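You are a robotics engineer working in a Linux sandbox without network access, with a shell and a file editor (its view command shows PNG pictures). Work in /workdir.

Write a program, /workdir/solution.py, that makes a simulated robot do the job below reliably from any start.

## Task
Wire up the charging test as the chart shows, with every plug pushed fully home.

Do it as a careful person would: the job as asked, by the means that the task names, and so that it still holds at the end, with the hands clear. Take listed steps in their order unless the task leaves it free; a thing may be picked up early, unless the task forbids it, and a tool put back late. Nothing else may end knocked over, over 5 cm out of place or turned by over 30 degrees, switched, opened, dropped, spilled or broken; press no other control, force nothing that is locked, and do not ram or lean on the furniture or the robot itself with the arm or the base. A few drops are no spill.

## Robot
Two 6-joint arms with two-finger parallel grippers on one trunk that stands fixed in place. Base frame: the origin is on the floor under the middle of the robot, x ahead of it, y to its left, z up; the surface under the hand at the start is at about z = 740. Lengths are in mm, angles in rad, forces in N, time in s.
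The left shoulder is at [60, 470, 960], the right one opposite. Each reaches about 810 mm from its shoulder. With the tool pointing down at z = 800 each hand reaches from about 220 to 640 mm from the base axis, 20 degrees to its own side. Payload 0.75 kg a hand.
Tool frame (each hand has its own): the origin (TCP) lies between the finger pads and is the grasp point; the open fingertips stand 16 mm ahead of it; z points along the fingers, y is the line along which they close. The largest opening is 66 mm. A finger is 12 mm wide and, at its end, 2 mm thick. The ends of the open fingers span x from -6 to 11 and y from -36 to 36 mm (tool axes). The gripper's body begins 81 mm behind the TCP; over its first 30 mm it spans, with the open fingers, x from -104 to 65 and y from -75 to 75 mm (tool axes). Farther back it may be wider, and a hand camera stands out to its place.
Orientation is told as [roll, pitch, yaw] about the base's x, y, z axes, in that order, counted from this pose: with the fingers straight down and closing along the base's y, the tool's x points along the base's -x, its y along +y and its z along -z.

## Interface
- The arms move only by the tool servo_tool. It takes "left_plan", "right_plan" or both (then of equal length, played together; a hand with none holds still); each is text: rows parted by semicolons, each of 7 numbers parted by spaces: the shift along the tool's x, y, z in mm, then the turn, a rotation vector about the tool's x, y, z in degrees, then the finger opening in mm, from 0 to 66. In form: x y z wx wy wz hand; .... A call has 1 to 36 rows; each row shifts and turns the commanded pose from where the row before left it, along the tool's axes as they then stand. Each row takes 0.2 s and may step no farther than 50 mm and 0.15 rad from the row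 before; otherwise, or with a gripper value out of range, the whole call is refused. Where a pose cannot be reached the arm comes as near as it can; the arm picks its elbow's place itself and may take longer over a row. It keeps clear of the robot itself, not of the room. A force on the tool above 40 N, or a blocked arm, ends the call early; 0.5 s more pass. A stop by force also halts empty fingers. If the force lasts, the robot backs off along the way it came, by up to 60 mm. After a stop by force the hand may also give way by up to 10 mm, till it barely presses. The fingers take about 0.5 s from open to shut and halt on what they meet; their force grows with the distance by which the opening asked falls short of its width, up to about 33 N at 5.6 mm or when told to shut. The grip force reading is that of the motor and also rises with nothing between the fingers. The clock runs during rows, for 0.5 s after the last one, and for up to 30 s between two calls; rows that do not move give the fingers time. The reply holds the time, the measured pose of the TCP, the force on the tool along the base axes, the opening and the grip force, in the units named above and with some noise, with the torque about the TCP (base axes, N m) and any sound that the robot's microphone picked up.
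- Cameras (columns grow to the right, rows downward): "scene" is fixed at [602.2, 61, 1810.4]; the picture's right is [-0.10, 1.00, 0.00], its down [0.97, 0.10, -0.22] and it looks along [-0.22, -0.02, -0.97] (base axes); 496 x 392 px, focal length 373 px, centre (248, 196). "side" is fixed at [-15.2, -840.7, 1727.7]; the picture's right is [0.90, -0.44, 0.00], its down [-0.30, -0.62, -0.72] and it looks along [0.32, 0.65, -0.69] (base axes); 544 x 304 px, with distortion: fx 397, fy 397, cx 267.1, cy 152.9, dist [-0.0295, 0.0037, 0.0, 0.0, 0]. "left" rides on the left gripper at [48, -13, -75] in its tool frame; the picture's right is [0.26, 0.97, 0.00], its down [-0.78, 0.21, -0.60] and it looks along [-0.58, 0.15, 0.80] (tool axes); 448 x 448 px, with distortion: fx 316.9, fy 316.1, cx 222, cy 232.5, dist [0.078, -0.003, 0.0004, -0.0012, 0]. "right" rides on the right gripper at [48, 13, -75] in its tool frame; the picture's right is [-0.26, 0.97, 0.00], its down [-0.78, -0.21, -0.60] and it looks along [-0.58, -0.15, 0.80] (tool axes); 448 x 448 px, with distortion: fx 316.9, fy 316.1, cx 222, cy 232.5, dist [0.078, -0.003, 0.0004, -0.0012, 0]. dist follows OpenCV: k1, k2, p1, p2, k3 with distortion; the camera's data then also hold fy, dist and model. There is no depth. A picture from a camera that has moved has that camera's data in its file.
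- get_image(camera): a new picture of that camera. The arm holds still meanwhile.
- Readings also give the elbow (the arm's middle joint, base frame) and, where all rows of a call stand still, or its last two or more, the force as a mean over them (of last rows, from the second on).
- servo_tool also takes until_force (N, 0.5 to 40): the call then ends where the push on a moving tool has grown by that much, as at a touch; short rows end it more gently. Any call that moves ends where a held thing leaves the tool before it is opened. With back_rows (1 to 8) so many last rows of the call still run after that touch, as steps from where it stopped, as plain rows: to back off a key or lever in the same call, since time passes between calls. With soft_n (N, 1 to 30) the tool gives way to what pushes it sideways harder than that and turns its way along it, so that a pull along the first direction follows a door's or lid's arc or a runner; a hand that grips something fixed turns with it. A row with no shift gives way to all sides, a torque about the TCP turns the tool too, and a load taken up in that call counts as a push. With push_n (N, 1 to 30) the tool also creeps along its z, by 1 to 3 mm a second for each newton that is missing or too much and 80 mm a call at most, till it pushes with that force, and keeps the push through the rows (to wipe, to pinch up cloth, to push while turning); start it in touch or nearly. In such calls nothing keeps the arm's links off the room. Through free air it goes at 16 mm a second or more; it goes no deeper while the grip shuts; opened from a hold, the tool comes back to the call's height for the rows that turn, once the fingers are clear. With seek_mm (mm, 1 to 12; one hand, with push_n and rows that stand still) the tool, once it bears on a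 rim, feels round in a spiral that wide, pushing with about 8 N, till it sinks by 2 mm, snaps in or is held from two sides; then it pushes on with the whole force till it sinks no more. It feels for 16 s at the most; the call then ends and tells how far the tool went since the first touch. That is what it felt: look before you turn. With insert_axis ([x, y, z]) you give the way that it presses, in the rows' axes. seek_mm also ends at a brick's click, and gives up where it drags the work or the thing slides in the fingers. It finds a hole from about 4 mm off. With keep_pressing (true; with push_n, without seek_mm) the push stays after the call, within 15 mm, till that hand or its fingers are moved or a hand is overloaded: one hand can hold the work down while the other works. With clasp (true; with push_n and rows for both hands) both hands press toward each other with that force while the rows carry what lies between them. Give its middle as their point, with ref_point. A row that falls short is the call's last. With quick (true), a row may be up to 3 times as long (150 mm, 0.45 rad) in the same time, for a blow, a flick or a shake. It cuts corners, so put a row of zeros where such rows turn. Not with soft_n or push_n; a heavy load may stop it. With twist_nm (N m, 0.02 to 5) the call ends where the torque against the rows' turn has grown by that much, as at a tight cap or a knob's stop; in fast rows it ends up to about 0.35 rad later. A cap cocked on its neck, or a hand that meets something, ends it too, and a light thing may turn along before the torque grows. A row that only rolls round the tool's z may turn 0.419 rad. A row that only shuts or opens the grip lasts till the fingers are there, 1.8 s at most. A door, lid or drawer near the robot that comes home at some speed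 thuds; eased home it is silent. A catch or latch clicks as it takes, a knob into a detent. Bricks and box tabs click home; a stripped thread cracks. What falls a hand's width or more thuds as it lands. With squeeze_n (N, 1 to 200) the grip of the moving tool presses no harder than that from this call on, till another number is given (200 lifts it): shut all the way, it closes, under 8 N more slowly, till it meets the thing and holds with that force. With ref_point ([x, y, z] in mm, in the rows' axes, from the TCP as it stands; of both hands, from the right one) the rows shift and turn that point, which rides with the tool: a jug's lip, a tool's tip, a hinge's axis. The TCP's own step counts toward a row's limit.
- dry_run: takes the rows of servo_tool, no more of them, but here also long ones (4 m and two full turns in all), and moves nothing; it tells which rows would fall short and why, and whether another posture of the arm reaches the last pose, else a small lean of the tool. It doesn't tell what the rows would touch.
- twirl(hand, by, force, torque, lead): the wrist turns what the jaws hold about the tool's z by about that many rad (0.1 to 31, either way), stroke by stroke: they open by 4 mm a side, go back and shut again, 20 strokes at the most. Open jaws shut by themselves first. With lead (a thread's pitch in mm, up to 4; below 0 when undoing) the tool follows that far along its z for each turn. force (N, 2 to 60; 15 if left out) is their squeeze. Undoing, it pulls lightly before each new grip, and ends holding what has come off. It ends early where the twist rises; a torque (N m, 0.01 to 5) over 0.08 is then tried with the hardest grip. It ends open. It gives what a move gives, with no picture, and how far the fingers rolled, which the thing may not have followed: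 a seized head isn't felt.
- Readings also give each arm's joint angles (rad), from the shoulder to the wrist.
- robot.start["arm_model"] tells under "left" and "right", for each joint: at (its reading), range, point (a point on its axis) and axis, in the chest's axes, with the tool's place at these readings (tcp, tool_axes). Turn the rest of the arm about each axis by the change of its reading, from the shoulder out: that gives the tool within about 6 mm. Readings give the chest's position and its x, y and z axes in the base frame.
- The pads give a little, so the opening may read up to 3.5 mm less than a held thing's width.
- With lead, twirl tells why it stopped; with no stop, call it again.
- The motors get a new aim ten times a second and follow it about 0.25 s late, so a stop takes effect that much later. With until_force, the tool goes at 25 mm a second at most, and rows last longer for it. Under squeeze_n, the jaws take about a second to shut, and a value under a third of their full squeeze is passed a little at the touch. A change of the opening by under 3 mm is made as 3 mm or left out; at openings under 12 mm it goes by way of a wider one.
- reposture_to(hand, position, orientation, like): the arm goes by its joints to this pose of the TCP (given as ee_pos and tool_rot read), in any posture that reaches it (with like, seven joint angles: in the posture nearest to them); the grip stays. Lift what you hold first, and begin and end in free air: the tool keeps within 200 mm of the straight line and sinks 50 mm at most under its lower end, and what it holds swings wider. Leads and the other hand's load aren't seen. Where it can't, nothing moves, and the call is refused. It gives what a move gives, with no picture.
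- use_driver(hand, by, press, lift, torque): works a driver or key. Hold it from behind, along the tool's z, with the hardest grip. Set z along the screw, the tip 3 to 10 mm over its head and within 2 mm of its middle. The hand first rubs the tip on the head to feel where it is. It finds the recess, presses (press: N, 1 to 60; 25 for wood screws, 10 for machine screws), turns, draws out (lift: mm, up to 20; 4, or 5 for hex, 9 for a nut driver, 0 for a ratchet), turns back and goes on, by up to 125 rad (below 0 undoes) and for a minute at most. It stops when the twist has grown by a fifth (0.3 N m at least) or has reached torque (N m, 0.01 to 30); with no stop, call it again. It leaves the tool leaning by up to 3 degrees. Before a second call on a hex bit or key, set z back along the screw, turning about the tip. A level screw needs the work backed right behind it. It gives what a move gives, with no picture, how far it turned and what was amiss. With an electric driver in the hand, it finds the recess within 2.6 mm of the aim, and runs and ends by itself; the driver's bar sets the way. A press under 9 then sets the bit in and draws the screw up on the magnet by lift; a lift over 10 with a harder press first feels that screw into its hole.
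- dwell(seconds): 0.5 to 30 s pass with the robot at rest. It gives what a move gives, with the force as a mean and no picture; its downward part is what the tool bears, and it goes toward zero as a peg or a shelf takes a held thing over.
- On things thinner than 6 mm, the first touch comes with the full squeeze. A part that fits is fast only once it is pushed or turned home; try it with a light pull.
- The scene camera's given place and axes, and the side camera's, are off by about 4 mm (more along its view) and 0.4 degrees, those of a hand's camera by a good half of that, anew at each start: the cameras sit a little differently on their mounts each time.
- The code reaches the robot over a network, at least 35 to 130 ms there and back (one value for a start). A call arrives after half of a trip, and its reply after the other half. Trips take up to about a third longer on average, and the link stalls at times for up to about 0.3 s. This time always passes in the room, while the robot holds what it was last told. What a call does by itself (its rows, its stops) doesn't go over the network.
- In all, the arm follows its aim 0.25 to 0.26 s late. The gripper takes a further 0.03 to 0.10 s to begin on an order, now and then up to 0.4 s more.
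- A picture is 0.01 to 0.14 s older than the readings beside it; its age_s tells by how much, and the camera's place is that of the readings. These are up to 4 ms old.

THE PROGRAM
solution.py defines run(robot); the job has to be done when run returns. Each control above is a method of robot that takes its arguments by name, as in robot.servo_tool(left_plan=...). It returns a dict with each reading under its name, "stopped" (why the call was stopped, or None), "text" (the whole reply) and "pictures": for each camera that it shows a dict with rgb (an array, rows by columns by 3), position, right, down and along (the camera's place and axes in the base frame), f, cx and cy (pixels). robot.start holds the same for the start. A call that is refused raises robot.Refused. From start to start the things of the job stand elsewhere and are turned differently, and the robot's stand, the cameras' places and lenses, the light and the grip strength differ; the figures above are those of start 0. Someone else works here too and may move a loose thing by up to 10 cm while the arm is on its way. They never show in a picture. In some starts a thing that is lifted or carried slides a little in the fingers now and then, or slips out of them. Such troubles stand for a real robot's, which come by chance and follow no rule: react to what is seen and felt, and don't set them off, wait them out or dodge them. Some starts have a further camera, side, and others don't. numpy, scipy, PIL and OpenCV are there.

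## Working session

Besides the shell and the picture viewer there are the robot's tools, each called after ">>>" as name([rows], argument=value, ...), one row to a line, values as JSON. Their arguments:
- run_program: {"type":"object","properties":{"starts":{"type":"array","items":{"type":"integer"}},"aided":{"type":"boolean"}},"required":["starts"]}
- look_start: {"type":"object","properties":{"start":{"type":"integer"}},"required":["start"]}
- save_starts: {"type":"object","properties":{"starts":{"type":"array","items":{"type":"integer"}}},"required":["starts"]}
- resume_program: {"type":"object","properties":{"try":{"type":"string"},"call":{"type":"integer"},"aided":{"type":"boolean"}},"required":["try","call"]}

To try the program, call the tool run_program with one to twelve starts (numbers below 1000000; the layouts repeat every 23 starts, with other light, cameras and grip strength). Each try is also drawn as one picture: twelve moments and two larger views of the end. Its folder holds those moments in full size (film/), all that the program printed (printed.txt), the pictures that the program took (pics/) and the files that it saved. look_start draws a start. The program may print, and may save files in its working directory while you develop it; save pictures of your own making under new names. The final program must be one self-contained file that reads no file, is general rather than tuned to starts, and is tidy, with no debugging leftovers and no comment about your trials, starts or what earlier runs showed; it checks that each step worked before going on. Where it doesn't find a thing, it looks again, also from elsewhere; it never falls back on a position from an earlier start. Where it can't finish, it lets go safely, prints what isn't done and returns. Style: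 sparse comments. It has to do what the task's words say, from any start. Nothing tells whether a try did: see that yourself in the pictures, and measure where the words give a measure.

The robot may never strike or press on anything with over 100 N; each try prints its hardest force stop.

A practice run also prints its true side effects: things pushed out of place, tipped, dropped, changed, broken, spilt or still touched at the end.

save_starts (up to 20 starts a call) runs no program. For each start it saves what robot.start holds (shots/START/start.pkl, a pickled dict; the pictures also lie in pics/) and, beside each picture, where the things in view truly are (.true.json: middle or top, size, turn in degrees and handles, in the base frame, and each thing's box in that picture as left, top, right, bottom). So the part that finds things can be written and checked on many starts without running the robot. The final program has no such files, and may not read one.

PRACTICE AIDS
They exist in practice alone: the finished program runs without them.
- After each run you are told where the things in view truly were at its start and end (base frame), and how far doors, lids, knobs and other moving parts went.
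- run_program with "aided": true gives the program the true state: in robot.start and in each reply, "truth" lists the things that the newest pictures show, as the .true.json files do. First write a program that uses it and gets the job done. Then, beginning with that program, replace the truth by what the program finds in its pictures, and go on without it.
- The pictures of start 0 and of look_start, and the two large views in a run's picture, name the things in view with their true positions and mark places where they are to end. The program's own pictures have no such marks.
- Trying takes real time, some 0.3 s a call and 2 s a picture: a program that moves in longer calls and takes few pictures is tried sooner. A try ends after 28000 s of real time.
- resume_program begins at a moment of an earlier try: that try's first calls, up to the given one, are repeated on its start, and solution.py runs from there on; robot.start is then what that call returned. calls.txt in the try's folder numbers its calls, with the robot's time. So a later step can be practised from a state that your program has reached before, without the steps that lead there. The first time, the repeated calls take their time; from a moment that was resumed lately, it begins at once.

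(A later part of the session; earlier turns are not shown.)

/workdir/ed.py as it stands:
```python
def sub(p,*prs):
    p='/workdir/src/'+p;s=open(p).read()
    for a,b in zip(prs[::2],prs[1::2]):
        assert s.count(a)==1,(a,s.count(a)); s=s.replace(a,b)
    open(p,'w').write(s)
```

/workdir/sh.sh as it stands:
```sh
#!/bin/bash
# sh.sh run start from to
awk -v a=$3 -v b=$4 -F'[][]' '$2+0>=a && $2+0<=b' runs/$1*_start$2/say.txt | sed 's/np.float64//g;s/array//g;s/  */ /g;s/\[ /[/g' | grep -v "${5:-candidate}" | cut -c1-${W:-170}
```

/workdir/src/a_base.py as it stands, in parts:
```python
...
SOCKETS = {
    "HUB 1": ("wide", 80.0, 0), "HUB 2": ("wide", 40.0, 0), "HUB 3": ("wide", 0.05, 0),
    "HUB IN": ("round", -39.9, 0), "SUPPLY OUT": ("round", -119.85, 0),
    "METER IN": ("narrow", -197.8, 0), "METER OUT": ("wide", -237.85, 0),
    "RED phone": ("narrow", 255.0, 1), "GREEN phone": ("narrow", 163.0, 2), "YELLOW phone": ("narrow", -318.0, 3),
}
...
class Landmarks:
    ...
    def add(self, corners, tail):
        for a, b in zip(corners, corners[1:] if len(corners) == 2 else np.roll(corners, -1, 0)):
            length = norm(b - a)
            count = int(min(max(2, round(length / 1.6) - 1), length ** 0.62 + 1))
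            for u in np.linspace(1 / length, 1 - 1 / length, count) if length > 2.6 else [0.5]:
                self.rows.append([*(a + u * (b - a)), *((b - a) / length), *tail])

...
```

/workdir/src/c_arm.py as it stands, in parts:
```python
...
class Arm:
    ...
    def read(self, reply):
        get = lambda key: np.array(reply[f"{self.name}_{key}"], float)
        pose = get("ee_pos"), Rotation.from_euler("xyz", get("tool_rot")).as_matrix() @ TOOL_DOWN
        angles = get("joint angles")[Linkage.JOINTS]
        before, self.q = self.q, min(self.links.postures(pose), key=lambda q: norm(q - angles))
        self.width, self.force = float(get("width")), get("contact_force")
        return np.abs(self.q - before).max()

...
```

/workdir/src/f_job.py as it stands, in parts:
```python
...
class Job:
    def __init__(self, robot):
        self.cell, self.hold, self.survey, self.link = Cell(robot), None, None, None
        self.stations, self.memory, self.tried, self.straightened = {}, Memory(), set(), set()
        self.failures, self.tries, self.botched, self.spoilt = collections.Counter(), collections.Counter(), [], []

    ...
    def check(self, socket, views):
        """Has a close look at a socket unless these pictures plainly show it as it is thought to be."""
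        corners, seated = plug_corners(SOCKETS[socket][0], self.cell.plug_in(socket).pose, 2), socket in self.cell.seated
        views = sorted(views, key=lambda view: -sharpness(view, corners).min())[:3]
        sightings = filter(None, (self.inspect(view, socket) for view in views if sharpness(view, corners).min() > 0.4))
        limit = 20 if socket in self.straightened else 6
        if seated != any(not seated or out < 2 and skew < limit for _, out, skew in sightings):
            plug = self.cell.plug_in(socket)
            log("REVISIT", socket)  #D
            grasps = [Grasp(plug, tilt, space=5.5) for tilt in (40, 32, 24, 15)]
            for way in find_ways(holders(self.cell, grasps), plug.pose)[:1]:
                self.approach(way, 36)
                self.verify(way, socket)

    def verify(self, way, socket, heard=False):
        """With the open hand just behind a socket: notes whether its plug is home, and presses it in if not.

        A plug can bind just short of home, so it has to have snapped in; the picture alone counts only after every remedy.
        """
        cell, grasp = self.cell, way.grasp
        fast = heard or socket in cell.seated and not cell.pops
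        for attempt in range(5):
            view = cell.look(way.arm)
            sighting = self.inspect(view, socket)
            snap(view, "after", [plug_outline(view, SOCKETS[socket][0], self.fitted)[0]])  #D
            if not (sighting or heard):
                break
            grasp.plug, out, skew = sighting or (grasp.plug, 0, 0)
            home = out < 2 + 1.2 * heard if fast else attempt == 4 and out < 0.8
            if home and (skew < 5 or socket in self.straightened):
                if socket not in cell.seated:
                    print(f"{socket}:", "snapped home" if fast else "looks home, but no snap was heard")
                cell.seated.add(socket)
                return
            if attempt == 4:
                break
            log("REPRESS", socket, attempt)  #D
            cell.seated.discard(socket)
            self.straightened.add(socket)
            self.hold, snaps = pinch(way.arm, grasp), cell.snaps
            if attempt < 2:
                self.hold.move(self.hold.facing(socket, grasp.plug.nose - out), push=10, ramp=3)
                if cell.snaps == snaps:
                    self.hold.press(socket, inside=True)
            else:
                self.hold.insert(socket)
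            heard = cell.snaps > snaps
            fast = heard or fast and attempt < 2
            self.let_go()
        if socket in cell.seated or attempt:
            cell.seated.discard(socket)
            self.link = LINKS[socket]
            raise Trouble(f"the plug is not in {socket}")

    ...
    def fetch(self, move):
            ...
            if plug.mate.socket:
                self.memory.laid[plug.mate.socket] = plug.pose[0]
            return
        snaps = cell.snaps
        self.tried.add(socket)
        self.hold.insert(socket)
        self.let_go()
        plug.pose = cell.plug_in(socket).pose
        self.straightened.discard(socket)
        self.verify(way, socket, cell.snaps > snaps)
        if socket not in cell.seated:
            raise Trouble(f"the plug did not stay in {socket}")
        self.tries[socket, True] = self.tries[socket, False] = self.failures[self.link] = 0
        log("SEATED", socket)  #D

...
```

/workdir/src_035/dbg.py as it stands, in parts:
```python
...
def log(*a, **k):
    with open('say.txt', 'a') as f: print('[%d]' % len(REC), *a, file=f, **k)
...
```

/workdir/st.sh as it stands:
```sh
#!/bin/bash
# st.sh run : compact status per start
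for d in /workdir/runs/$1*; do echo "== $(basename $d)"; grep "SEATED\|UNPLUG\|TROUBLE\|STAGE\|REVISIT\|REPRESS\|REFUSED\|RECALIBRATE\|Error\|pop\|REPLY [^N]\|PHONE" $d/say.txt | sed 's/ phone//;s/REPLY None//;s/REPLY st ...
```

View /workdir/runs/037_start1322/film.png

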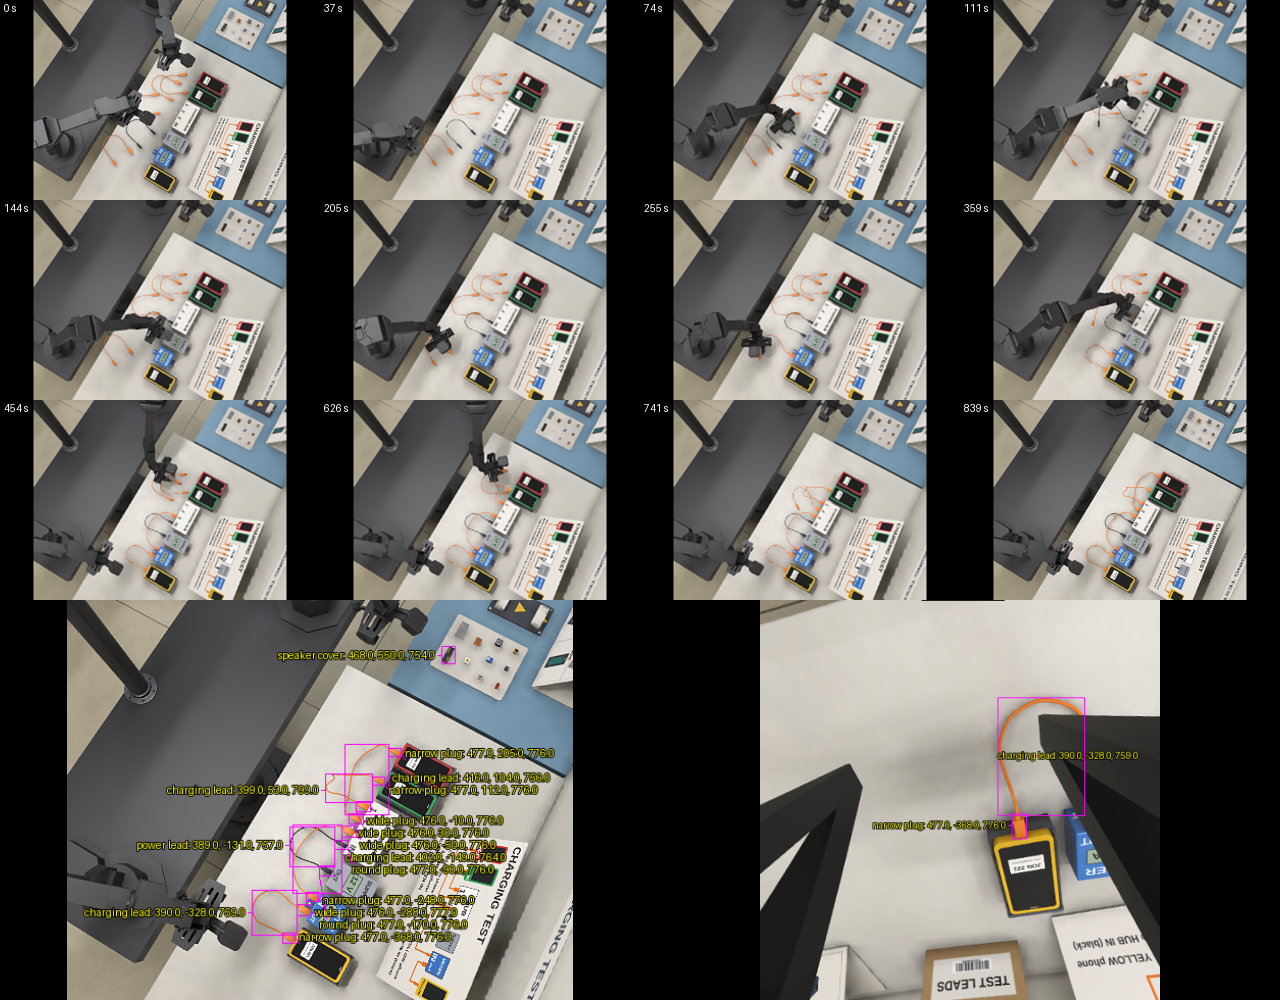

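>>> run_program(starts=[1304,1307,20011,35219,48803,77777,123457,654321])

```text
start 1304: the program ran to its end; ended at 750 s after 463 calls; force stops 0; side effects: none; picture: runs/038_start1304/film.png
truly, at the start (base frame, mm): charging lead middle [290.0, 214.0, 742.0]; wide plug middle [391.0, 236.0, 744.0], turned -108.0 degrees; narrow plug middle [358.0, 137.0, 744.0], turned -108.0 degrees; charging lead middle [283.0, 93.0, 743.0]; wide plug middle [334.0, 183.0, 745.0], turned -61.0 degrees; narrow plug middle [385.0, 92.0, 744.0], turned -61.0 degrees; charging lead middle [350.0, 27.0, 742.0]; wide plug middle [446.0, 83.0, 744.0], turned -99.0 degrees; narrow plug middle [430.0, -19.0, 744.0], turned -99.0 degrees; charging lead middle [306.0, -312.0, 742.0]; wide plug middle [400.0, -272.0, 744.0], turned -97.0 degrees; narrow plug middle [387.0, -375.0, 744.0], turned -97.0 degrees; power lead middle [261.0, -123.0, 742.0]; round plug middle [325.0, -41.0, 745.0], turned -68.0 degrees; round plug middle [363.0, -138.0, 745.0], turned -68.0 degrees; cased phone middle [561.0, 163.0, 776.0], turned -90.0 degrees
truly, at the end (base frame, mm): charging lead middle [410.0, 98.0, 758.0]; wide plug middle [476.0, 81.0, 776.0], turned -91.0 degrees; narrow plug middle [477.0, 163.0, 776.0], turned -90.0 degrees; charging lead middle [413.0, 153.0, 763.0]; wide plug middle [476.0, 41.0, 776.0], turned -91.0 degrees; narrow plug middle [477.0, 255.0, 776.0], turned -90.0 degrees; charging lead middle [405.0, -105.0, 757.0]; wide plug middle [476.0, 0.0, 776.0], turned -90.0 degrees; narrow plug middle [477.0, -198.0, 776.0], turned -90.0 degrees; charging lead middle [390.0, -279.0, 758.0]; wide plug middle [476.0, -238.0, 776.0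], turned -90.0 degrees; narrow plug middle [477.0, -319.0, 776.0], turned -90.0 degrees; power lead middle [389.0, -79.0, 758.0]; round plug middle [477.0, -40.0, 776.0], turned -90.0 degrees; round plug middle [477.0, -120.0, 776.0], turned -90.0 degrees; speaker cover middle [468.0, 600.0, 754.0], turned -90.0 degrees
METER OUT: snapped home
YELLOW phone: snapped home
HUB 3: snapped home
METER IN: snapped home
HUB IN: snapped home
SUPPLY OUT: snapped home
GREEN phone: snapped home
HUB 1: snapped home
HUB 2: snapped home
RED phone: snapped home

start 1307: the program ran to its end; ended at 732 s after 481 calls; force stops 0; side effects: none; picture: runs/038_start1307/film.png
truly, at the start (base frame, mm): charging lead middle [312.0, 218.0, 742.0]; wide plug middle [413.0, 237.0, 744.0], turned -110.0 degrees; narrow plug middle [377.0, 139.0, 744.0], turned -110.0 degrees; charging lead middle [365.0, 31.0, 742.0]; wide plug middle [423.0, 82.0, 744.0], turned -62.0 degrees; narrow plug middle [472.0, -10.0, 744.0], turned -62.0 degrees; charging lead middle [269.0, -32.0, 741.0]; wide plug middle [350.0, 33.0, 745.0], turned -81.0 degrees; narrow plug middle [364.0, -70.0, 744.0], turned -82.0 degrees; charging lead middle [315.0, -442.0, 742.0]; wide plug middle [372.0, -357.0, 744.0], turned -65.0 degrees; narrow plug middle [417.0, -451.0, 744.0], turned -65.0 degrees; power lead middle [347.0, -174.0, 742.0]; round plug middle [443.0, -136.0, 745.0], turned -98.0 degrees; round plug middle [428.0, -239.0, 745.0], turned -98.0 degrees; cased phone middle [611.0, -418.0, 776.0], turned -90.0 degrees
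truly, at the end (base frame, mm): charging lead middle [464.0, 44.0, 762.0]; wide plug middle [526.0, -60.0, 776.0], turned -90.0 degrees; narrow plug middle [527.0, 156.0, 776.0], turned -90.0 degrees; charging lead middle [463.0, 24.0, 763.0]; wide plug middle [526.0, -20.0, 776.0], turned -91.0 degrees; narrow plug middle [527.0, 64.0, 776.0], turned -90.0 degrees; charging lead middle [452.0, -200.0, 764.0]; wide plug middle [526.0, -100.0, 776.0], turned -89.0 degrees; narrow plug middle [527.0, -298.0, 776.0], turned -90.0 degrees; charging lead middle [440.0, -379.0, 760.0]; wide plug middle [527.0, -338.0, 776.0], turned -90.0 degrees; narrow plug middle [527.0, -418.0, 776.0], turned -90.0 degrees; power lead middle [439.0, -179.0, 757.0]; round plug middle [527.0, -140.0, 776.0], turned -90.0 degrees; round plug middle [527.0, -220.0, 776.0], turned -89.0 degrees; board cover middle [518.0, 590.0, 754.0], turned -90.0 degrees
HUB IN: snapped home
SUPPLY OUT: snapped home
METER IN: snapped home
HUB 3: snapped home
YELLOW phone: snapped home
METER OUT: snapped home
HUB 1: snapped home
GREEN phone: snapped home
RED phone: snapped home
HUB 2: snapped home

start 20011: the program ran to its end; ended at 639 s after 474 calls; force stops 0; side effects: none; picture: runs/038_start20011/film.png
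truly, at the start (base frame, mm): charging lead middle [430.0, 362.0, 742.0]; wide plug middle [523.0, 408.0, 744.0], turned -94.0 degrees; narrow plug middle [515.0, 304.0, 744.0], turned -94.0 degrees; charging lead middle [335.0, 178.0, 743.0]; wide plug middle [438.0, 175.0, 744.0], turned -123.0 degrees; narrow plug middle [382.0, 87.0, 745.0], turned -122.0 degrees; charging lead middle [386.0, 126.0, 742.0]; wide plug middle [489.0, 123.0, 744.0], turned -122.0 degrees; narrow plug middle [434.0, 35.0, 744.0], turned -122.0 degrees; charging lead middle [345.0, -316.0, 742.0]; wide plug middle [448.0, -317.0, 744.0], turned -121.0 degrees; narrow plug middle [394.0, -406.0, 744.0], turned -121.0 degrees; power lead middle [294.0, -173.0, 742.0]; round plug middle [386.0, -125.0, 745.0], turned -92.0 degrees; round plug middle [381.0, -229.0, 745.0], turned -92.0 degrees; cased phone middle [611.0, 163.0, 776.0], turned -90.0 degrees
truly, at the end (base frame, mm): charging lead middle [460.0, 148.0, 765.0]; wide plug middle [526.0, 41.0, 776.0], turned -92.0 degrees; narrow plug middle [527.0, 255.0, 776.0], turned -90.0 degrees; charging lead middle [458.0, 142.0, 760.0]; wide plug middle [526.0, 81.0, 776.0], turned -91.0 degrees; narrow plug middle [527.0, 163.0, 776.0], turned -90.0 degrees; charging lead middle [451.0, -99.0, 765.0]; wide plug middle [526.0, 0.0, 776.0], turned -89.0 degrees; narrow plug middle [527.0, -198.0, 776.0], turned -90.0 degrees; charging lead middle [440.0, -278.0, 758.0]; wide plug middle [527.0, -238.0, 776.0], turned -90.0 degrees; narrow plug middle [527.0, -318.0, 776.0], turned -90.0 degrees; power lead middle [439.0, -80.0, 757.0]; round plug middle [527.0, -40.0, 776.0], turned -90.0 degrees; round plug middle [527.0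, -120.0, 776.0], turned -89.0 degrees; cased phone middle [611.0, -318.0, 776.0], turned -90.0 degrees
HUB IN: snapped home
SUPPLY OUT: snapped home
METER OUT: snapped home
YELLOW phone: snapped home
HUB 3: snapped home
METER IN: snapped home
HUB 1: snapped home
GREEN phone: snapped home
RED phone: snapped home
HUB 2: snapped home

start 35219: the program ran to its end; ended at 715 s after 527 calls; force stops 0; side effects: none; picture: runs/038_start35219/film.png
truly, at the start (base frame, mm): charging lead middle [381.0, 202.0, 742.0]; wide plug middle [469.0, 254.0, 744.0], turned -91.0 degrees; narrow plug middle [469.0, 150.0, 744.0], turned -91.0 degrees; charging lead middle [284.0, 156.0, 743.0]; wide plug middle [371.0, 212.0, 745.0], turned -89.0 degrees; narrow plug middle [374.0, 107.0, 744.0], turned -89.0 degrees; charging lead middle [336.0, -76.0, 742.0]; wide plug middle [396.0, 5.0, 744.0], turned -65.0 degrees; narrow plug middle [440.0, -89.0, 744.0], turned -65.0 degrees; charging lead middle [288.0, -376.0, 742.0]; wide plug middle [330.0, -282.0, 744.0], turned -55.0 degrees; narrow plug middle [391.0, -367.0, 744.0], turned -55.0 degrees; power lead middle [253.0, -164.0, 742.0]; round plug middle [352.0, -133.0, 745.0], turned -103.0 degrees; round plug middle [328.0, -235.0, 745.0], turned -103.0 degrees; cased phone middle [561.0, 163.0, 776.0], turned -90.0 degrees
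truly, at the end (base frame, mm): charging lead middle [405.0, 135.0, 759.0]; wide plug middle [476.0, 80.0, 776.0], turned -91.0 degrees; narrow plug middle [477.0, 163.0, 776.0], turned -90.0 degrees; charging lead middle [411.0, 147.0, 764.0]; wide plug middle [476.0, 40.0, 776.0], turned -90.0 degrees; narrow plug middle [477.0, 255.0, 776.0], turned -90.0 degrees; charging lead middle [404.0, -97.0, 758.0]; wide plug middle [476.0, 0.0, 776.0], turned -89.0 degrees; narrow plug middle [477.0, -198.0, 776.0], turned -90.0 degrees; charging lead middle [389.0, -279.0, 760.0]; wide plug middle [477.0, -238.0, 776.0], turned -90.0 degrees; narrow plug middle [477.0, -318.0, 776.0], turned -90.0 degrees; power lead middle [389.0, -80.0, 758.0]; round plug middle [477.0, -40.0, 776.0], turned -88.0 degrees; round plug middle [477.0, -120.0, 776.0], turned -89.0 degrees; speaker cover middle [468.0, 600.0, 754.0], turned -90.0 degrees
HUB 3: snapped home
METER IN: snapped home
HUB IN: snapped home
SUPPLY OUT: snapped home
YELLOW phone: snapped home
METER OUT: snapped home
HUB 1: snapped home
GREEN phone: snapped home
RED phone: snapped home
HUB 2: snapped home

start 48803: the program ran to its end; ended at 780 s after 550 calls; force stops 0; side effects: none; picture: runs/038_start48803/film.png
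truly, at the start (base frame, mm): charging lead middle [424.0, 293.0, 742.0]; wide plug middle [520.0, 330.0, 744.0], turned -100.0 degrees; narrow plug middle [502.0, 227.0, 744.0], turned -100.0 degrees; charging lead middle [365.0, 37.0, 742.0]; wide plug middle [422.0, 115.0, 744.0], turned -61.0 degrees; narrow plug middle [472.0, 23.0, 744.0], turned -61.0 degrees; charging lead middle [317.0, -97.0, 742.0]; wide plug middle [380.0, -16.0, 744.0], turned -68.0 degrees; narrow plug middle [421.0, -112.0, 744.0], turned -71.0 degrees; charging lead middle [343.0, -403.0, 742.0]; wide plug middle [440.0, -369.0, 744.0], turned -102.0 degrees; narrow plug middle [419.0, -471.0, 744.0], turned -102.0 degrees; power lead middle [310.0, -205.0, 742.0]; round plug middle [401.0, -152.0, 745.0], turned -87.0 degrees; round plug middle [399.0, -256.0, 745.0], turned -91.0 degrees; cased phone middle [611.0, 113.0, 776.0], turned -90.0 degrees
truly, at the end (base frame, mm): charging lead middle [457.0, 51.0, 759.0]; wide plug middle [526.0, 31.0, 776.0], turned -90.0 degrees; narrow plug middle [525.0, 113.0, 776.0], turned -87.0 degrees; charging lead middle [452.0, -145.0, 765.0]; wide plug middle [526.0, -50.0, 776.0], turned -90.0 degrees; narrow plug middle [527.0, -248.0, 776.0], turned -91.0 degrees; charging lead middle [460.0, 101.0, 766.0]; wide plug middle [526.0, -10.0, 776.0], turned -91.0 degrees; narrow plug middle [527.0, 205.0, 776.0], turned -90.0 degrees; charging lead middle [440.0, -328.0, 758.0]; wide plug middle [526.0, -288.0, 776.0], turned -90.0 degrees; narrow plug middle [527.0, -368.0, 776.0], turned -90.0 degrees; power lead middle [439.0, -130.0, 758.0]; round plug middle [527.0, -90.0, 776.0], turned -89.0 degrees; round plug middle [527.0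, -170.0, 776.0], turned -90.0 degrees; speaker cover middle [518.0, 550.0, 754.0], turned -90.0 degrees
HUB IN: snapped home
SUPPLY OUT: snapped home
METER OUT: snapped home
YELLOW phone: snapped home
METER IN: snapped home
HUB 3: snapped home
GREEN phone: snapped home
HUB 1: snapped home
HUB 2: snapped home
RED phone: snapped home

start 77777: the program ran to its end; ended at 751 s after 519 calls; force stops 0; side effects: none; picture: runs/038_start77777/film.png
truly, at the start (base frame, mm): charging lead middle [273.0, 286.0, 743.0]; wide plug middle [370.0, 323.0, 744.0], turned -100.0 degrees; narrow plug middle [351.0, 220.0, 744.0], turned -100.0 degrees; charging lead middle [321.0, 217.0, 742.0]; wide plug middle [422.0, 237.0, 744.0], turned -109.0 degrees; narrow plug middle [388.0, 139.0, 744.0], turned -109.0 degrees; charging lead middle [312.0, 3.0, 742.0]; wide plug middle [390.0, 62.0, 744.0], turned -78.0 degrees; narrow plug middle [412.0, -39.0, 744.0], turned -78.0 degrees; charging lead middle [309.0, -233.0, 742.0]; wide plug middle [402.0, -191.0, 744.0], turned -96.0 degrees; narrow plug middle [393.0, -291.0, 744.0], turned -95.0 degrees; power lead middle [277.0, -119.0, 742.0]; round plug middle [342.0, -51.0, 745.0], turned -75.0 degrees; round plug middle [378.0, -121.0, 745.0], turned -64.0 degrees; cased phone middle [541.0, -268.0, 776.0], turned -90.0 degrees
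truly, at the end (base frame, mm): charging lead middle [411.0, 199.0, 765.0]; wide plug middle [476.0, 90.0, 776.0], turned -90.0 degrees; narrow plug middle [477.0, 305.0, 776.0], turned -90.0 degrees; charging lead middle [404.0, 181.0, 761.0]; wide plug middle [476.0, 130.0, 776.0], turned -90.0 degrees; narrow plug middle [477.0, 213.0, 776.0], turned -90.0 degrees; charging lead middle [402.0, -43.0, 766.0]; wide plug middle [477.0, 50.0, 776.0], turned -90.0 degrees; narrow plug middle [477.0, -148.0, 776.0], turned -91.0 degrees; charging lead middle [390.0, -228.0, 758.0]; wide plug middle [476.0, -188.0, 776.0], turned -90.0 degrees; narrow plug middle [477.0, -268.0, 776.0], turned -90.0 degrees; power lead middle [389.0, -31.0, 758.0]; round plug middle [477.0, 10.0, 776.0], turned -90.0 degrees; round plug middle [477.0, -70.0, 776.0], turned -90.0 degrees; cased phone middle [561.0, 305.0, 776.0], turned -90.0 degrees
truly, parts that move: blue return box left inner wall turns from 90 (shut) to 0 (open) degrees: 0 at the start, 0 to 0 on the way, 0 at the end
METER OUT: snapped home
YELLOW phone: snapped home
SUPPLY OUT: snapped home
HUB IN: snapped home
HUB 3: snapped home
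METER IN: snapped home
GREEN phone: snapped home
HUB 1: snapped home
HUB 2: snapped home
RED phone: snapped home

start 123457: the program ran to its end; ended at 758 s after 500 calls; force stops 0; side effects: none; picture: runs/038_start123457/film.png
truly, at the start (base frame, mm): charging lead middle [290.0, 214.0, 742.0]; wide plug middle [391.0, 236.0, 744.0], turned -108.0 degrees; narrow plug middle [358.0, 137.0, 744.0], turned -108.0 degrees; charging lead middle [283.0, 93.0, 743.0]; wide plug middle [334.0, 183.0, 745.0], turned -61.0 degrees; narrow plug middle [385.0, 92.0, 744.0], turned -61.0 degrees; charging lead middle [350.0, 27.0, 742.0]; wide plug middle [446.0, 83.0, 744.0], turned -99.0 degrees; narrow plug middle [430.0, -19.0, 744.0], turned -99.0 degrees; charging lead middle [306.0, -312.0, 742.0]; wide plug middle [400.0, -272.0, 744.0], turned -97.0 degrees; narrow plug middle [387.0, -375.0, 744.0], turned -97.0 degrees; power lead middle [261.0, -123.0, 742.0]; round plug middle [325.0, -41.0, 745.0], turned -68.0 degrees; round plug middle [363.0, -138.0, 745.0], turned -68.0 degrees; cased phone middle [561.0, 163.0, 776.0], turned -90.0 degrees
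truly, at the end (base frame, mm): charging lead middle [405.0, 136.0, 759.0]; wide plug middle [476.0, 80.0, 776.0], turned -90.0 degrees; narrow plug middle [477.0, 163.0, 776.0], turned -90.0 degrees; charging lead middle [411.0, 147.0, 763.0]; wide plug middle [476.0, 40.0, 775.0], turned -90.0 degrees; narrow plug middle [476.0, 255.0, 776.0], turned -90.0 degrees; charging lead middle [405.0, -105.0, 757.0]; wide plug middle [477.0, 0.0, 776.0], turned -90.0 degrees; narrow plug middle [477.0, -198.0, 776.0], turned -90.0 degrees; charging lead middle [390.0, -278.0, 758.0]; wide plug middle [476.0, -238.0, 776.0], turned -90.0 degrees; narrow plug middle [477.0, -318.0, 776.0], turned -90.0 degrees; power lead middle [389.0, -80.0, 758.0]; round plug middle [477.0, -40.0, 776.0], turned -90.0 degrees; round plug middle [477.0, -120.0, 776.0], turned -90.0 degrees; speaker cover middle [468.0, 600.0, 754.0], turned -90.0 degrees
METER OUT: snapped home
YELLOW phone: snapped home
HUB 3: snapped home
METER IN: snapped home
HUB IN: snapped home
SUPPLY OUT: snapped home
HUB 1: snapped home
GREEN phone: snapped home
RED phone: snapped home
HUB 2: snapped home

start 654321: the program ran to its end; ended at 676 s after 472 calls; force stops 0; side effects: none; picture: runs/038_start654321/film.png
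truly, at the start (base frame, mm): charging lead middle [387.0, 312.0, 742.0]; wide plug middle [482.0, 352.0, 744.0], turned -98.0 degrees; narrow plug middle [469.0, 249.0, 744.0], turned -97.0 degrees; charging lead middle [377.0, 134.0, 742.0]; wide plug middle [466.0, 187.0, 744.0], turned -90.0 degrees; narrow plug middle [466.0, 83.0, 744.0], turned -90.0 degrees; charging lead middle [259.0, -33.0, 743.0]; wide plug middle [353.0, 11.0, 744.0], turned -95.0 degrees; narrow plug middle [341.0, -96.0, 745.0], turned -97.0 degrees; charging lead middle [255.0, -294.0, 742.0]; wide plug middle [342.0, -239.0, 744.0], turned -89.0 degrees; narrow plug middle [344.0, -343.0, 744.0], turned -89.0 degrees; power lead middle [320.0, -100.0, 742.0]; round plug middle [417.0, -62.0, 745.0], turned -99.0 degrees; round plug middle [401.0, -165.0, 745.0], turned -99.0 degrees; cased phone middle [561.0, 113.0, 776.0], turned -90.0 degrees
truly, at the end (base frame, mm): charging lead middle [411.0, 97.0, 765.0]; wide plug middle [476.0, -10.0, 776.0], turned -90.0 degrees; narrow plug middle [477.0, 205.0, 776.0], turned -90.0 degrees; charging lead middle [408.0, 91.0, 759.0]; wide plug middle [477.0, 30.0, 776.0], turned -90.0 degrees; narrow plug middle [477.0, 113.0, 776.0], turned -90.0 degrees; charging lead middle [402.0, -149.0, 763.0]; wide plug middle [476.0, -50.0, 776.0], turned -89.0 degrees; narrow plug middle [477.0, -248.0, 776.0], turned -90.0 degrees; charging lead middle [390.0, -328.0, 758.0]; wide plug middle [477.0, -288.0, 776.0], turned -90.0 degrees; narrow plug middle [477.0, -368.0, 776.0], turned -90.0 degrees; power lead middle [389.0, -131.0, 757.0]; round plug middle [476.0, -90.0, 776.0], turned -89.0 degrees; round plug middle [477.0, -170.0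, 776.0], turned -89.0 degrees; cased phone middle [561.0, -368.0, 776.0], turned -90.0 degrees
METER OUT: snapped home
YELLOW phone: snapped home
HUB IN: snapped home
SUPPLY OUT: snapped home
HUB 3: snapped home
METER IN: snapped home
HUB 1: snapped home
GREEN phone: snapped home
RED phone: snapped home
HUB 2: snapped home
```

```bash
cd /workdir; ./st.sh 038; grep "GREEN\|heard\|REPLY" runs/038_start48803/say.txt | grep -v "option\|lead\|plan" | cut -c1-150 | tail -22; python3 - <<'EOF'
import pickle, numpy as np
L=pickle.load(open('runs/038_start48803/log.pkl','rb'))
for i in list(range(330,len(L),20))+[len(L)-1]: print(i, np.round(L[i]['x'][4:13],2))
EOF
```

```text
== 038_start123457
[66] +METER OUT [107] +YELLOW [162] +HUB 3 [200] +METER IN [255] +HUB IN [292] +SUPPLY OUT [356] +HUB 1 [392] +GREEN [449] +RED [482] +HUB 2 
taps 11
== 038_start1304
[61] +METER OUT [96] +YELLOW [147] +HUB 3 [181] +METER IN [236] +HUB IN [270] +SUPPLY OUT [321] +GREEN [358] +HUB 1 [412] +HUB 2 [447] +RED 
taps 10
== 038_start1307
[64] +HUB IN [97] +SUPPLY OUT [151] +METER IN [188] +HUB 3 [242] +YELLOW [278] +METER OUT [331] +HUB 1 [373] +GREEN [425] +RED [465] +HUB 2 
taps 10
== 038_start20011
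[63] +HUB IN [96] +SUPPLY OUT [152] +METER OUT [187] +YELLOW [241] +HUB 3 [275] +METER IN [331] +HUB 1 [371] +GREEN [425] +RED [459] +HUB 2 
taps 10
== 038_start35219
[67] +HUB 3 [106] +METER IN [161] +HUB IN [206] +SUPPLY OUT [265] +YELLOW [304] +METER OUT [361] +HUB 1 [408] +GREEN [477] +RED [509] +HUB 2 
taps 12
== 038_start48803
[65] +HUB IN [102] +SUPPLY OUT [159] +METER OUT [196] +YELLOW [255] +METER IN [290] +HUB 3 [364] STOP [379] STOP [395] +GREEN [437] +HUB 1 [492] +HUB 2 [532] +RED 
taps 13
== 038_start654321
[66] +METER OUT [101] +YELLOW [155] +HUB IN [191] +SUPPLY OUT [247] +HUB 3 [276] +METER IN [328] +HUB 1 [366] +GREEN [420] +RED [456] +HUB 2 
taps 10
== 038_start77777
[13] PHONE 3 [64] +METER OUT [106] +YELLOW [160] +SUPPLY OUT [198] +HUB IN [266] +HUB 3 [304] +METER IN [358] +GREEN [394] +HUB 1 [452] +HUB 2 [499] +RED 
taps 12
[61] REPLY None ['heard: snap']
[98] REPLY None ['heard: snap']
[155] REPLY None ['heard: snap']
[192] REPLY None ['heard: snap']
[251] REPLY None ['heard: snap']
[286] REPLY None ['heard: snap']
[307] ===== GREEN phone [-19.51 162.9   35.8 ] 0.0 cost 1.6 (array([-157.68,  269.48,    4.5 ]), 56) [array([-75.  , 380.66, 355.  ]), array([-105.72,
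[364] REPLY stopped in row 2 (left hand): the arm was blocked (hand on something outside); the commanded pose is now the measured one ['stopped in row
[379] REPLY stopped in row 3 (left hand): the arm was blocked (hand on something outside); the commanded pose is now the measured one ['stopped in row
[391] REPLY None ['heard: snap']
[395]   gap GREEN phone 1.00 1.00 out 0.4 skew 3 [-0.06 -0.19]
[395] SEATED GREEN phone
[404]   gap GREEN phone 0.96 0.96 out 0.4 skew 1 [0.22 0.06]
[433] REPLY None ['heard: snap']
[454]   gap GREEN phone 1.00 0.95 out 0.7 skew 1 [0.63 0.02]
[488] REPLY None ['heard: snap']
[528] REPLY None ['heard: snap']
[549]   gap GREEN phone 1.00 0.95 out 0.8 skew 2 [0.58 0.02]
330 [-0.04 -0.08  0.   -0.02 -0.09  0.   -0.05 -0.22  0.  ]
350 [-0.09 -0.05  0.   -0.04 -0.16  0.   -0.05 -0.23  0.  ]
370 [-0.09 -0.07  0.   -0.06 -0.16  0.   -0.05 -0.23  0.  ]
390 [-0.1  -0.07  0.   -0.07 -0.16  0.   -0.05 -0.23  0.  ]
410 [-0.1  -0.07  0.   -0.02 -0.13  0.   -0.06 -0.23 -0.  ]
430 [-0.09 -0.01  0.   -0.01 -0.09  0.   -0.06 -0.24 -0.  ]
450 [-0.08  0.    0.    0.02 -0.07  0.   -0.06 -0.25 -0.  ]
470 [-0.08  0.01  0.    0.02 -0.07  0.   -0.06 -0.25 -0.  ]
490 [-0.08  0.01  0.    0.02 -0.07  0.   -0.06 -0.26 -0.  ]
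510 [-0.08  0.02  0.    0.04 -0.05  0.   -0.06 -0.26 -0.  ]
530 [-0.07  0.    0.    0.04 -0.06  0.   -0.06 -0.26 -0.  ]
550 [-0.05  0.01  0.    0.07 -0.05  0.   -0.06 -0.26 -0.  ]
550 [-0.05  0.01  0.    0.07 -0.05  0.   -0.06 -0.26 -0.  ]
```

```bash
cd /workdir; W=150 ./sh.sh 038 48803 307 396 "candidate\|absorb\|lined\|option\|lead\|gap [HMSY]"; python3 - <<'EOF'
import re,glob,numpy as np
outs={}
for f in sorted(glob.glob('runs/03[4-9]*/say.txt')):
    L=open(f).read().split('\n'); last={}
    for l in L:
        m=re.match(r'\[(\d+)\]\s+gap (.*?) (\d\.\d\d) (\d\.\d\d) out (\S+) skew (\d+)',l)
        if m and float(m[3])>0.45: last[m[2]]=(float(m[5]),int(m[6]),float(m[3]))
    for k,v in last.items(): outs.setdefault(k,[]).append((v[0],v[1],f[5:-8]))
for k,v in sorted(outs.items()):
    a=np.array([x[0] for x in v]); print(k, 'mean %.2f sd %.2f'%(a.mean(),a.std()), sorted(v)[-3:])
EOF
```

```text
[307] plan [(1.3, 31, 'HUB 1'), (1.7, 380, 'HUB 1'), (4.3, 380, 'HUB 2'), (5.7, 31, 'HUB 2')]
[307] ===== GREEN phone [-19.51 162.9 35.8 ] 0.0 cost 1.6 (([-157.68, 269.48, 4.5 ]), 56) [([-75. , 380.66, 355. ]), ([-105.72, 297.73, 355. ]), ([-50
[307] pick left narrow [-37.57 277.99 3.75] -8 (40, 0, -2, 7, 0) mess 0.0 cost 0.0 out [0. 0. 0.] [0.69 0.27 2.06 -1.12 0.37 1.42]
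[309] above 1.00 True [1.87 -0.53 -0.64 0.01 0.06 -0.91]
[316] at miss 2.3 share 0.98 [0.05 0.33 0.71 -0.39 -0.32 -0.41] [0.53 -1.05 1.86 -0.36 -0.23 0.28] [-4.8 2. 6.6]
[317] width 12.2 13.0
[318] hand 0.79 [0.25 0.29 0.87 -0.78 0.02 -1.7 ] w 12.2
[318] turned 1.00 [-0.33 0.29 0.24 -5.33 -3.54 -1.22]
[334] hand 0.95 [0.06 -0.15 0.06 0.66 -1.09 -0.11] w 11.8
[336] hand 0.95 [-0.1 0.05 -0.05 0.14 -0.21 -0.09] w 11.8
[340] touch 2 [1.14 -0.44 -1.19] [-5.4 6. 2.7]
[340] tap aim [0. 0.65 0.4 ]
[341] press 10 [4.54 1.62 -0.36] [-13. 3.3 2.3]
[342] press 15 [6.04 0.4 -0.28] [-16.4 3.1 1. ]
[343] press 19 [6.86 0.19 -0.35] [-22.3 1.6 2. ]
[344] press 23 [6.98 0.04 -0.44] [-29.4 7. 3.6]
[345] rock 0.06 [7.51 0.38 -0.37] [-31.9 7.9 2.5] [3.28 0. 0.36]
[346] rock 0.12 [13.78 -0.17 4.79] [-22.9 6. 2.7] [6.38 -0.61 0.05]
[347] press 27 [17.08 -0.57 7.39] [-31.4 3.6 3. ]
[350] hand 0.09 [0. -0.31 -0.06 -0.02 -0.27 0.16] w 12.2
[350] turned 0.18 [0.01 -0.54 -0.09 3.64 -0.15 0.6 ]
[350] swung 0.97 [-11.53 -0.62 0.02 -0.22 11.46 0.93]
[354] touch 1.7 [0.87 -1.42 -0.43] [-4.5 5.9 1.8]
[354] tap aim [0. 0.74 0.8 ]
[355] press 10 [4.09 -0.27 0.78] [-10.7 0.4 0.4]
[356] press 15 [5.83 -0. 0.12] [-19.3 5.5 2.2]
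[357] press 19 [6.5 -0.19 0.08] [-24.4 4.5 2.6]
[358] press 23 [6.79 -0.35 0.07] [-28.7 5.3 5.2]
[359] rock 0.06 [6.77 -0.26 0.35] [-32.5 9. 2.9] [3.42 -0.06 0.06]
[360] rock 0.12 [6.93 -0.27 0.33] [-30.7 8.6 3.2] [6.89 -0.19 -0.03]
[361] rock -0.06 [6.82 -1.12 -0.02] [-17.5 -7.8 -3. ] [-2.29 -0.02 -0.38]
[362] rock -0.12 [7.06 -1.06 0.23] [-21.8 -5.1 -0.2] [-6.22 -0.17 0.22]
[363] press 27 [7.28 -1.01 0.45] [-34.2 7.2 4.3]
[364] REPLY stopped in row 2 (left hand): the arm was blocked (hand on something outside); the commanded pose is now the measured one ['stopped in row
[364] press 31 [7.08 -0.78 0.54] [-0.9 -0.1 0.4]
[366] hand 0.91 [-0.2 0.09 -0.18 0.12 0.83 -0.02] w 11.8
[370] touch 1.7 [-1.53 -1.78 -1.85] [-6.3 6.2 4.7]
[370] tap aim [0. 1.36 1.61]
[371] press 10 [4.67 0.07 1.26] [-8.2 2.4 1.2]
[372] press 15 [6.55 0.01 -0.23] [-17.2 2.3 4. ]
[373] press 19 [6.76 -0.15 -0.28] [-27.1 7.6 4.6]
[374] rock 0.06 [6.72 -0.09 -0.06] [-27.7 9.5 6.3] [3.43 0.03 0. ]
[375] rock 0.12 [6.95 -0.32 0.07] [-26.5 6.7 4.4] [6.89 -0.19 -0.3 ]
[376] rock -0.06 [6.64 -0.52 -0.19] [-13.9 -7.9 -1.4] [-2.57 0.05 -0.34]
[377] rock -0.12 [7.16 -0.79 0.35] [-13.5 -8.5 -1.5] [-6.32 -0.11 -0.29]
[378] press 23 [7.37 -0.72 0.47] [-30.7 8.3 5.1]
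[379] REPLY stopped in row 3 (left hand): the arm was blocked (hand on something outside); the commanded pose is now the measured one ['stopped in row
[379] press 27 [7.26 -0.62 0.44] [-1.3 -0.5 1.3]
[381] hand 0.95 [-0.2 -0.05 -0.41 0.14 0.03 0.26] w 11.8
[385] touch 1.7 [-2.23 -2.56 -0.54] [-13.2 8. 7.6]
[385] tap aim [0. 1.78 0.23]
[386] press 10 [3.17 0.01 0.3 ] [-8.4 0.8 1.7]
[387] press 15 [6.45 0.12 0.29] [-19. 4. 1.6]
[388] press 19 [6.49 -0.16 -0.35] [-26.2 7.1 4.5]
[389] rock 0.06 [6.96 0.02 0.13] [-30.6 8.7 7.4] [3.19 0.04 -0.07]
[390] rock 0.12 [6.87 -0.03 0.74] [-29.5 8.7 5.2] [6.79 -0.12 0.19]
[391] REPLY None ['heard: snap']
[391] rock -0.06 [8.4 -0.85 1.39] [-15.6 -7.6 -1.3] [-3.1 0.09 -0.25]
[395] gap GREEN phone 1.00 1.00 out 0.4 skew 3 [-0.06 -0.19]
[395] SEATED GREEN phone
GREEN phone mean -0.01 sd 0.28 [(0.6, 1, '037_start1319'), (0.7, 1, '037_start1305'), (0.8, 2, '038_start48803')]
HUB 1 mean 0.25 sd 0.22 [(0.6, 2, '036_start1310'), (0.7, 1, '038_start48803'), (0.7, 2, '036_start1300')]
HUB 2 mean 0.23 sd 0.24 [(0.4, 2, '036_start1308'), (0.5, 1, '035_start1225'), (1.4, 1, '034_start1077')]
HUB 3 mean 0.27 sd 0.18 [(0.6, 1, '038_start1307'), (0.6, 1, '038_start654321'), (0.6, 2, '037_start1302')]
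HUB IN mean -0.18 sd 0.16 [(0.1, 1, '035_start1152'), (0.2, 1, '034_start1051'), (0.2, 1, '034_start1077')]
METER IN mean 0.69 sd 0.19 [(1.0, 1, '038_start77777'), (1.0, 2, '037_start1302'), (1.1, 3, '035_start1152')]
METER OUT mean 0.65 sd 0.21 [(1.0, 1, '036_start1310'), (1.0, 2, '037_start1314'), (1.1, 2, '037_start1316')]
RED phone mean -0.65 sd 0.23 [(-0.2, 0, '035_start1274'), (-0.1, 1, '038_start123457'), (-0.0, 1, '034_start1003')]
SUPPLY OUT mean -0.18 sd 0.18 [(0.1, 1, '035_start1274'), (0.3, 0, '035_start1152'), (0.3, 0, '036_start1321')]
YELLOW phone mean -0.36 sd 0.13 [(-0.2, 1, '034_start1077'), (-0.1, 1, '038_start1307'), (0.0, 1, '035_start1249')]
```

```bash
cd /workdir; cat > q50.py <<'EOF'
import re,glob,numpy as np
outs={}
for f in sorted(glob.glob('runs/03[0-9]*/say.txt')+glob.glob('runs/04[0-9]*/say.txt')):
    L=open(f).read().split('\n')
    for l,n in zip(L,L[1:]):
        m=re.match(r'\[(\d+)\]\s+gap (.*?) (\d\.\d\d) (\d\.\d\d) out (\S+) skew (\d+)',l)
        if m and ('SEATED' in n or 'REPRESS' in n): outs.setdefault(m[2],[]).append((float(m[5]),int(m[6]),float(m[3]),f[5:-8].replace('_start',':'),int(m[1]),'R' if 'REPRESS' in n else ''))
for k,v in sorted(outs.items()):
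    a=np.array([x[0] for x in v]); print(k,len(a), 'pct',np.percentile(a,[2,16,50,84,95]).round(2)); print('     ',[x for x in sorted(v) if x[0]>-0.3 or x[1]>=4][-7:])
EOF
python3 q50.py | sed "s/'//g"
```

```text
GREEN phone 57 pct [-1.09 -0.9  -0.7  -0.4  -0.16]
      [(-0.2, 0, 1.0, 035:1176, 393, ), (-0.2, 0, 1.0, 036:1306, 404, ), (-0.2, 1, 1.0, 031:13, 707, ), (-0.0, 0, 1.0, 037:1305, 396, ), (0.0, 1, 1.0, 034:1029, 408, ), (0.4, 3, 1.0, 038:48803, 395, )]
HUB 1 59 pct [-1.47 -1.1  -0.6   0.2   0.8 ]
      [(0.5, 1, 1.0, 038:1307, 331, ), (0.7, 1, 0.97, 035:1249, 267, ), (0.7, 1, 1.0, 030:15, 312, ), (0.8, 0, 1.0, 037:1313, 363, ), (0.8, 1, 1.0, 038:1304, 358, ), (1.2, 8, 1.0, 037:1322, 465, R), (2.9, 3, 1.0, 030:39, 292, R)]
HUB 2 56 pct [-1.78 -1.1  -0.8  -0.1   0.48]
      [(0.0, 1, 1.0, 034:1003, 527, ), (0.0, 2, 0.97, 038:1304, 412, ), (0.3, 1, 1.0, 034:1077, 503, ), (0.4, 2, 1.0, 030:15, 428, ), (0.7, 0, 1.0, 037:1313, 491, ), (1.0, 1, 1.0, 035:1274, 466, ), (1.1, 1, 0.98, 035:1249, 363, )]
HUB 3 59 pct [-1.57 -1.2  -0.8   0.17  0.62]
      [(0.3, 1, 1.0, 035:1249, 165, ), (0.4, 1, 1.0, 036:1309, 214, ), (0.6, 1, 1.0, 030:15, 223, ), (0.6, 1, 1.0, 038:35219, 67, ), (0.8, 2, 1.0, 034:1029, 257, ), (1.6, 4, 0.93, 034:974, 297, ), (2.2, 2, 0.93, 034:974, 356, R)]
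HUB IN 64 pct [-1.67 -1.4  -1.1  -0.7  -0.4 ]
      [(1.4, 0, 0.95, 036:1301, 426, R)]
METER IN 57 pct [-1.68 -1.3  -1.   -0.6  -0.3 ]
      [(-0.1, 2, 0.98, 034:1003, 332, )]
METER OUT 62 pct [-1.8  -1.4  -1.1  -0.48  0.09]
      [(-0.7, 5, 1.0, 030:18, 227, R), (-0.1, 2, 1.0, 035:1249, 65, ), (-0.0, 0, 1.0, 038:1304, 61, ), (0.1, 0, 1.0, 036:1306, 270, ), (0.3, 1, 1.0, 037:1324, 190, ), (3.9, 3, 0.98, 036:1310, 171, R), (4.0, 2, 0.98, 036:1309, 66, R)]
RED phone 56 pct [-1.2 -1.1 -0.9 -0.6 -0.5]
      []
SUPPLY OUT 60 pct [-1.98 -1.76 -1.4  -1.1  -0.5 ]
      [(-0.8, 4, 0.94, 035:1152, 97, ), (-0.2, 2, 0.72, 031:31, 201, )]
YELLOW phone 58 pct [-1.  -0.8 -0.5 -0.3 -0.2]
      [(-0.2, 0, 1.0, 034:974, 242, ), (-0.2, 0, 1.0, 038:48803, 196, ), (-0.2, 1, 1.0, 030:14, 100, ), (-0.2, 1, 1.0, 035:1225, 260, ), (-0.2, 2, 0.96, 030:13, 160, ), (-0.0, 0, 1.0, 031:42, 252, ), (0.2, 1, 1.0, 034:1003, 118, )]
```

```bash
cd /workdir; cp -r src src_038; cat > /tmp/e3.py <<'EOF'
from ed import sub
sub('f_job.py',
'''        limit = 20 if socket in self.straightened else 6
        if seated != any(not seated or out < 2 and skew < limit for _, out, skew in sightings):
''','''        most_out, most_skew = (2, 20) if socket in self.pressed_again else (0.65 if SOCKETS[socket][2] else 1.3, 6)
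        if seated != any(not seated or out < most_out and skew < most_skew for _, out, skew in sightings):
''',
'''        cell, grasp = self.cell, way.grasp
        fast = heard or socket in cell.seated and not cell.pops
''','''        cell, grasp, fast = self.cell, way.grasp, socket in self.cell.seated
''',
'''            home = out < 2 + 1.2 * heard if fast else attempt == 4 and out < 0.8
            if home and (skew < 5 or socket in self.straightened):
''','''            fast = heard or fast and (out < 1.5 or not cell.pops)
            home = out < 2 + 1.2 * heard if fast else attempt == 4 and out < 0.8
            snug = skew < 5 and out < (1.3 if grasp.plug.kind == "wide" else 0.15)
            if home and (snug or socket in self.pressed_again):
''',
'''            self.straightened.add(socket)
''','''            self.pressed_again.add(socket)
''',
'''            heard = cell.snaps > snaps
            fast = heard or fast and attempt < 2
''','''            heard, fast = cell.snaps > snaps, fast and attempt < 2
''',
'self.tried, self.straightened = ','self.tried, self.pressed_again = ',
'self.straightened.discard(socket)','self.pressed_again.discard(socket)')
EOF
PYTHONPATH=. python3 /tmp/e3.py; ./mk.sh a_ b_ c_ d_ e_ f_; grep -n "straightened" src/*.py; sed -n '/def check/,/def find_leads/p' src/f_job.py | grep -v "#D"; python3 -c "print([(s,s%23) for s in (48803,2024,3107,5555,9090,31415,271828,500008)])"
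```

```text
    def check(self, socket, views):
        """Has a close look at a socket unless these pictures plainly show it as it is thought to be."""
        corners, seated = plug_corners(SOCKETS[socket][0], self.cell.plug_in(socket).pose, 2), socket in self.cell.seated
        views = sorted(views, key=lambda view: -sharpness(view, corners).min())[:3]
        sightings = filter(None, (self.inspect(view, socket) for view in views if sharpness(view, corners).min() > 0.4))
        most_out, most_skew = (2, 20) if socket in self.pressed_again else (0.65 if SOCKETS[socket][2] else 1.3, 6)
        if seated != any(not seated or out < most_out and skew < most_skew for _, out, skew in sightings):
            plug = self.cell.plug_in(socket)
            grasps = [Grasp(plug, tilt, space=5.5) for tilt in (40, 32, 24, 15)]
            for way in find_ways(holders(self.cell, grasps), plug.pose)[:1]:
                self.approach(way, 36)
                self.verify(way, socket)

    def verify(self, way, socket, heard=False):
        """With the open hand just behind a socket: notes whether its plug is home, and presses it in if not.

        A plug can bind just short of home, so it has to have snapped in; the picture alone counts only after every remedy.
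        """
        cell, grasp, fast = self.cell, way.grasp, socket in self.cell.seated
        for attempt in range(5):
            view = cell.look(way.arm)
            sighting = self.inspect(view, socket)
            if not (sighting or heard):
                break
            grasp.plug, out, skew = sighting or (grasp.plug, 0, 0)
            fast = heard or fast and (out < 1.5 or not cell.pops)
            home = out < 2 + 1.2 * heard if fast else attempt == 4 and out < 0.8
            snug = skew < 5 and out < (1.3 if grasp.plug.kind == "wide" else 0.15)
            if home and (snug or socket in self.pressed_again):
                if socket not in cell.seated:
                    print(f"{socket}:", "snapped home" if fast else "looks home, but no snap was heard")
                cell.seated.add(socket)
                return
            if attempt == 4:
                break
            cell.seated.discard(socket)
            self.pressed_again.add(socket)
            self.hold, snaps = pinch(way.arm, grasp), cell.snaps
            if attempt < 2:
                self.hold.move(self.hold.facing(socket, grasp.plug.nose - out), push=10, ramp=3)
                if cell.snaps == snaps:
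                    self.hold.press(socket, inside=True)
            else:
                self.hold.insert(socket)
            heard, fast = cell.snaps > snaps, fast and attempt < 2
            self.let_go()
        if socket in cell.seated or attempt:
            cell.seated.discard(socket)
            self.link = LINKS[socket]
            raise Trouble(f"the plug is not in {socket}")

    def find_leads(self, links):
[(48803, 20), (2024, 0), (3107, 2), (5555, 12), (9090, 5), (31415, 20), (271828, 14), (500008, 11)]
```

```bash
cd /workdir; cat > /tmp/e4.py <<'EOF'
from ed import sub
sub('f_job.py',
'''            home = out < 2 + 1.2 * heard if fast else attempt == 4 and out < 0.8
            snug = skew < 5 and out < (1.3 if grasp.plug.kind == "wide" else 0.15)
            if home and (snug or socket in self.pressed_again):
                if socket not in cell.seated:
                    print(f"{socket}:", "snapped home" if fast else "looks home, but no snap was heard")
                cell.seated.add(socket)
                return
            if attempt == 4:
                break
            log("REPRESS", socket, attempt)  #D
            cell.seated.discard(socket)
''','''            home = out < 2 + 1.2 * heard if fast else attempt == 4 and out < 0.8
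            snug = skew < 5 and out < (1.3 if grasp.plug.kind == "wide" else 0.15)
            if home and socket not in cell.seated:
                print(f"{socket}:", "snapped home" if fast else "looks home, but no snap was heard")
            cell.seated = cell.seated | {socket} if home else cell.seated - {socket}
            if home and (snug or socket in self.pressed_again):
                return
            if attempt == 4:
                break
            log("REPRESS", socket, attempt)  #D
''')
EOF
PYTHONPATH=. python3 /tmp/e4.py; ./mk.sh a_ b_ c_ d_ e_ f_
```

```text
(no output)
```

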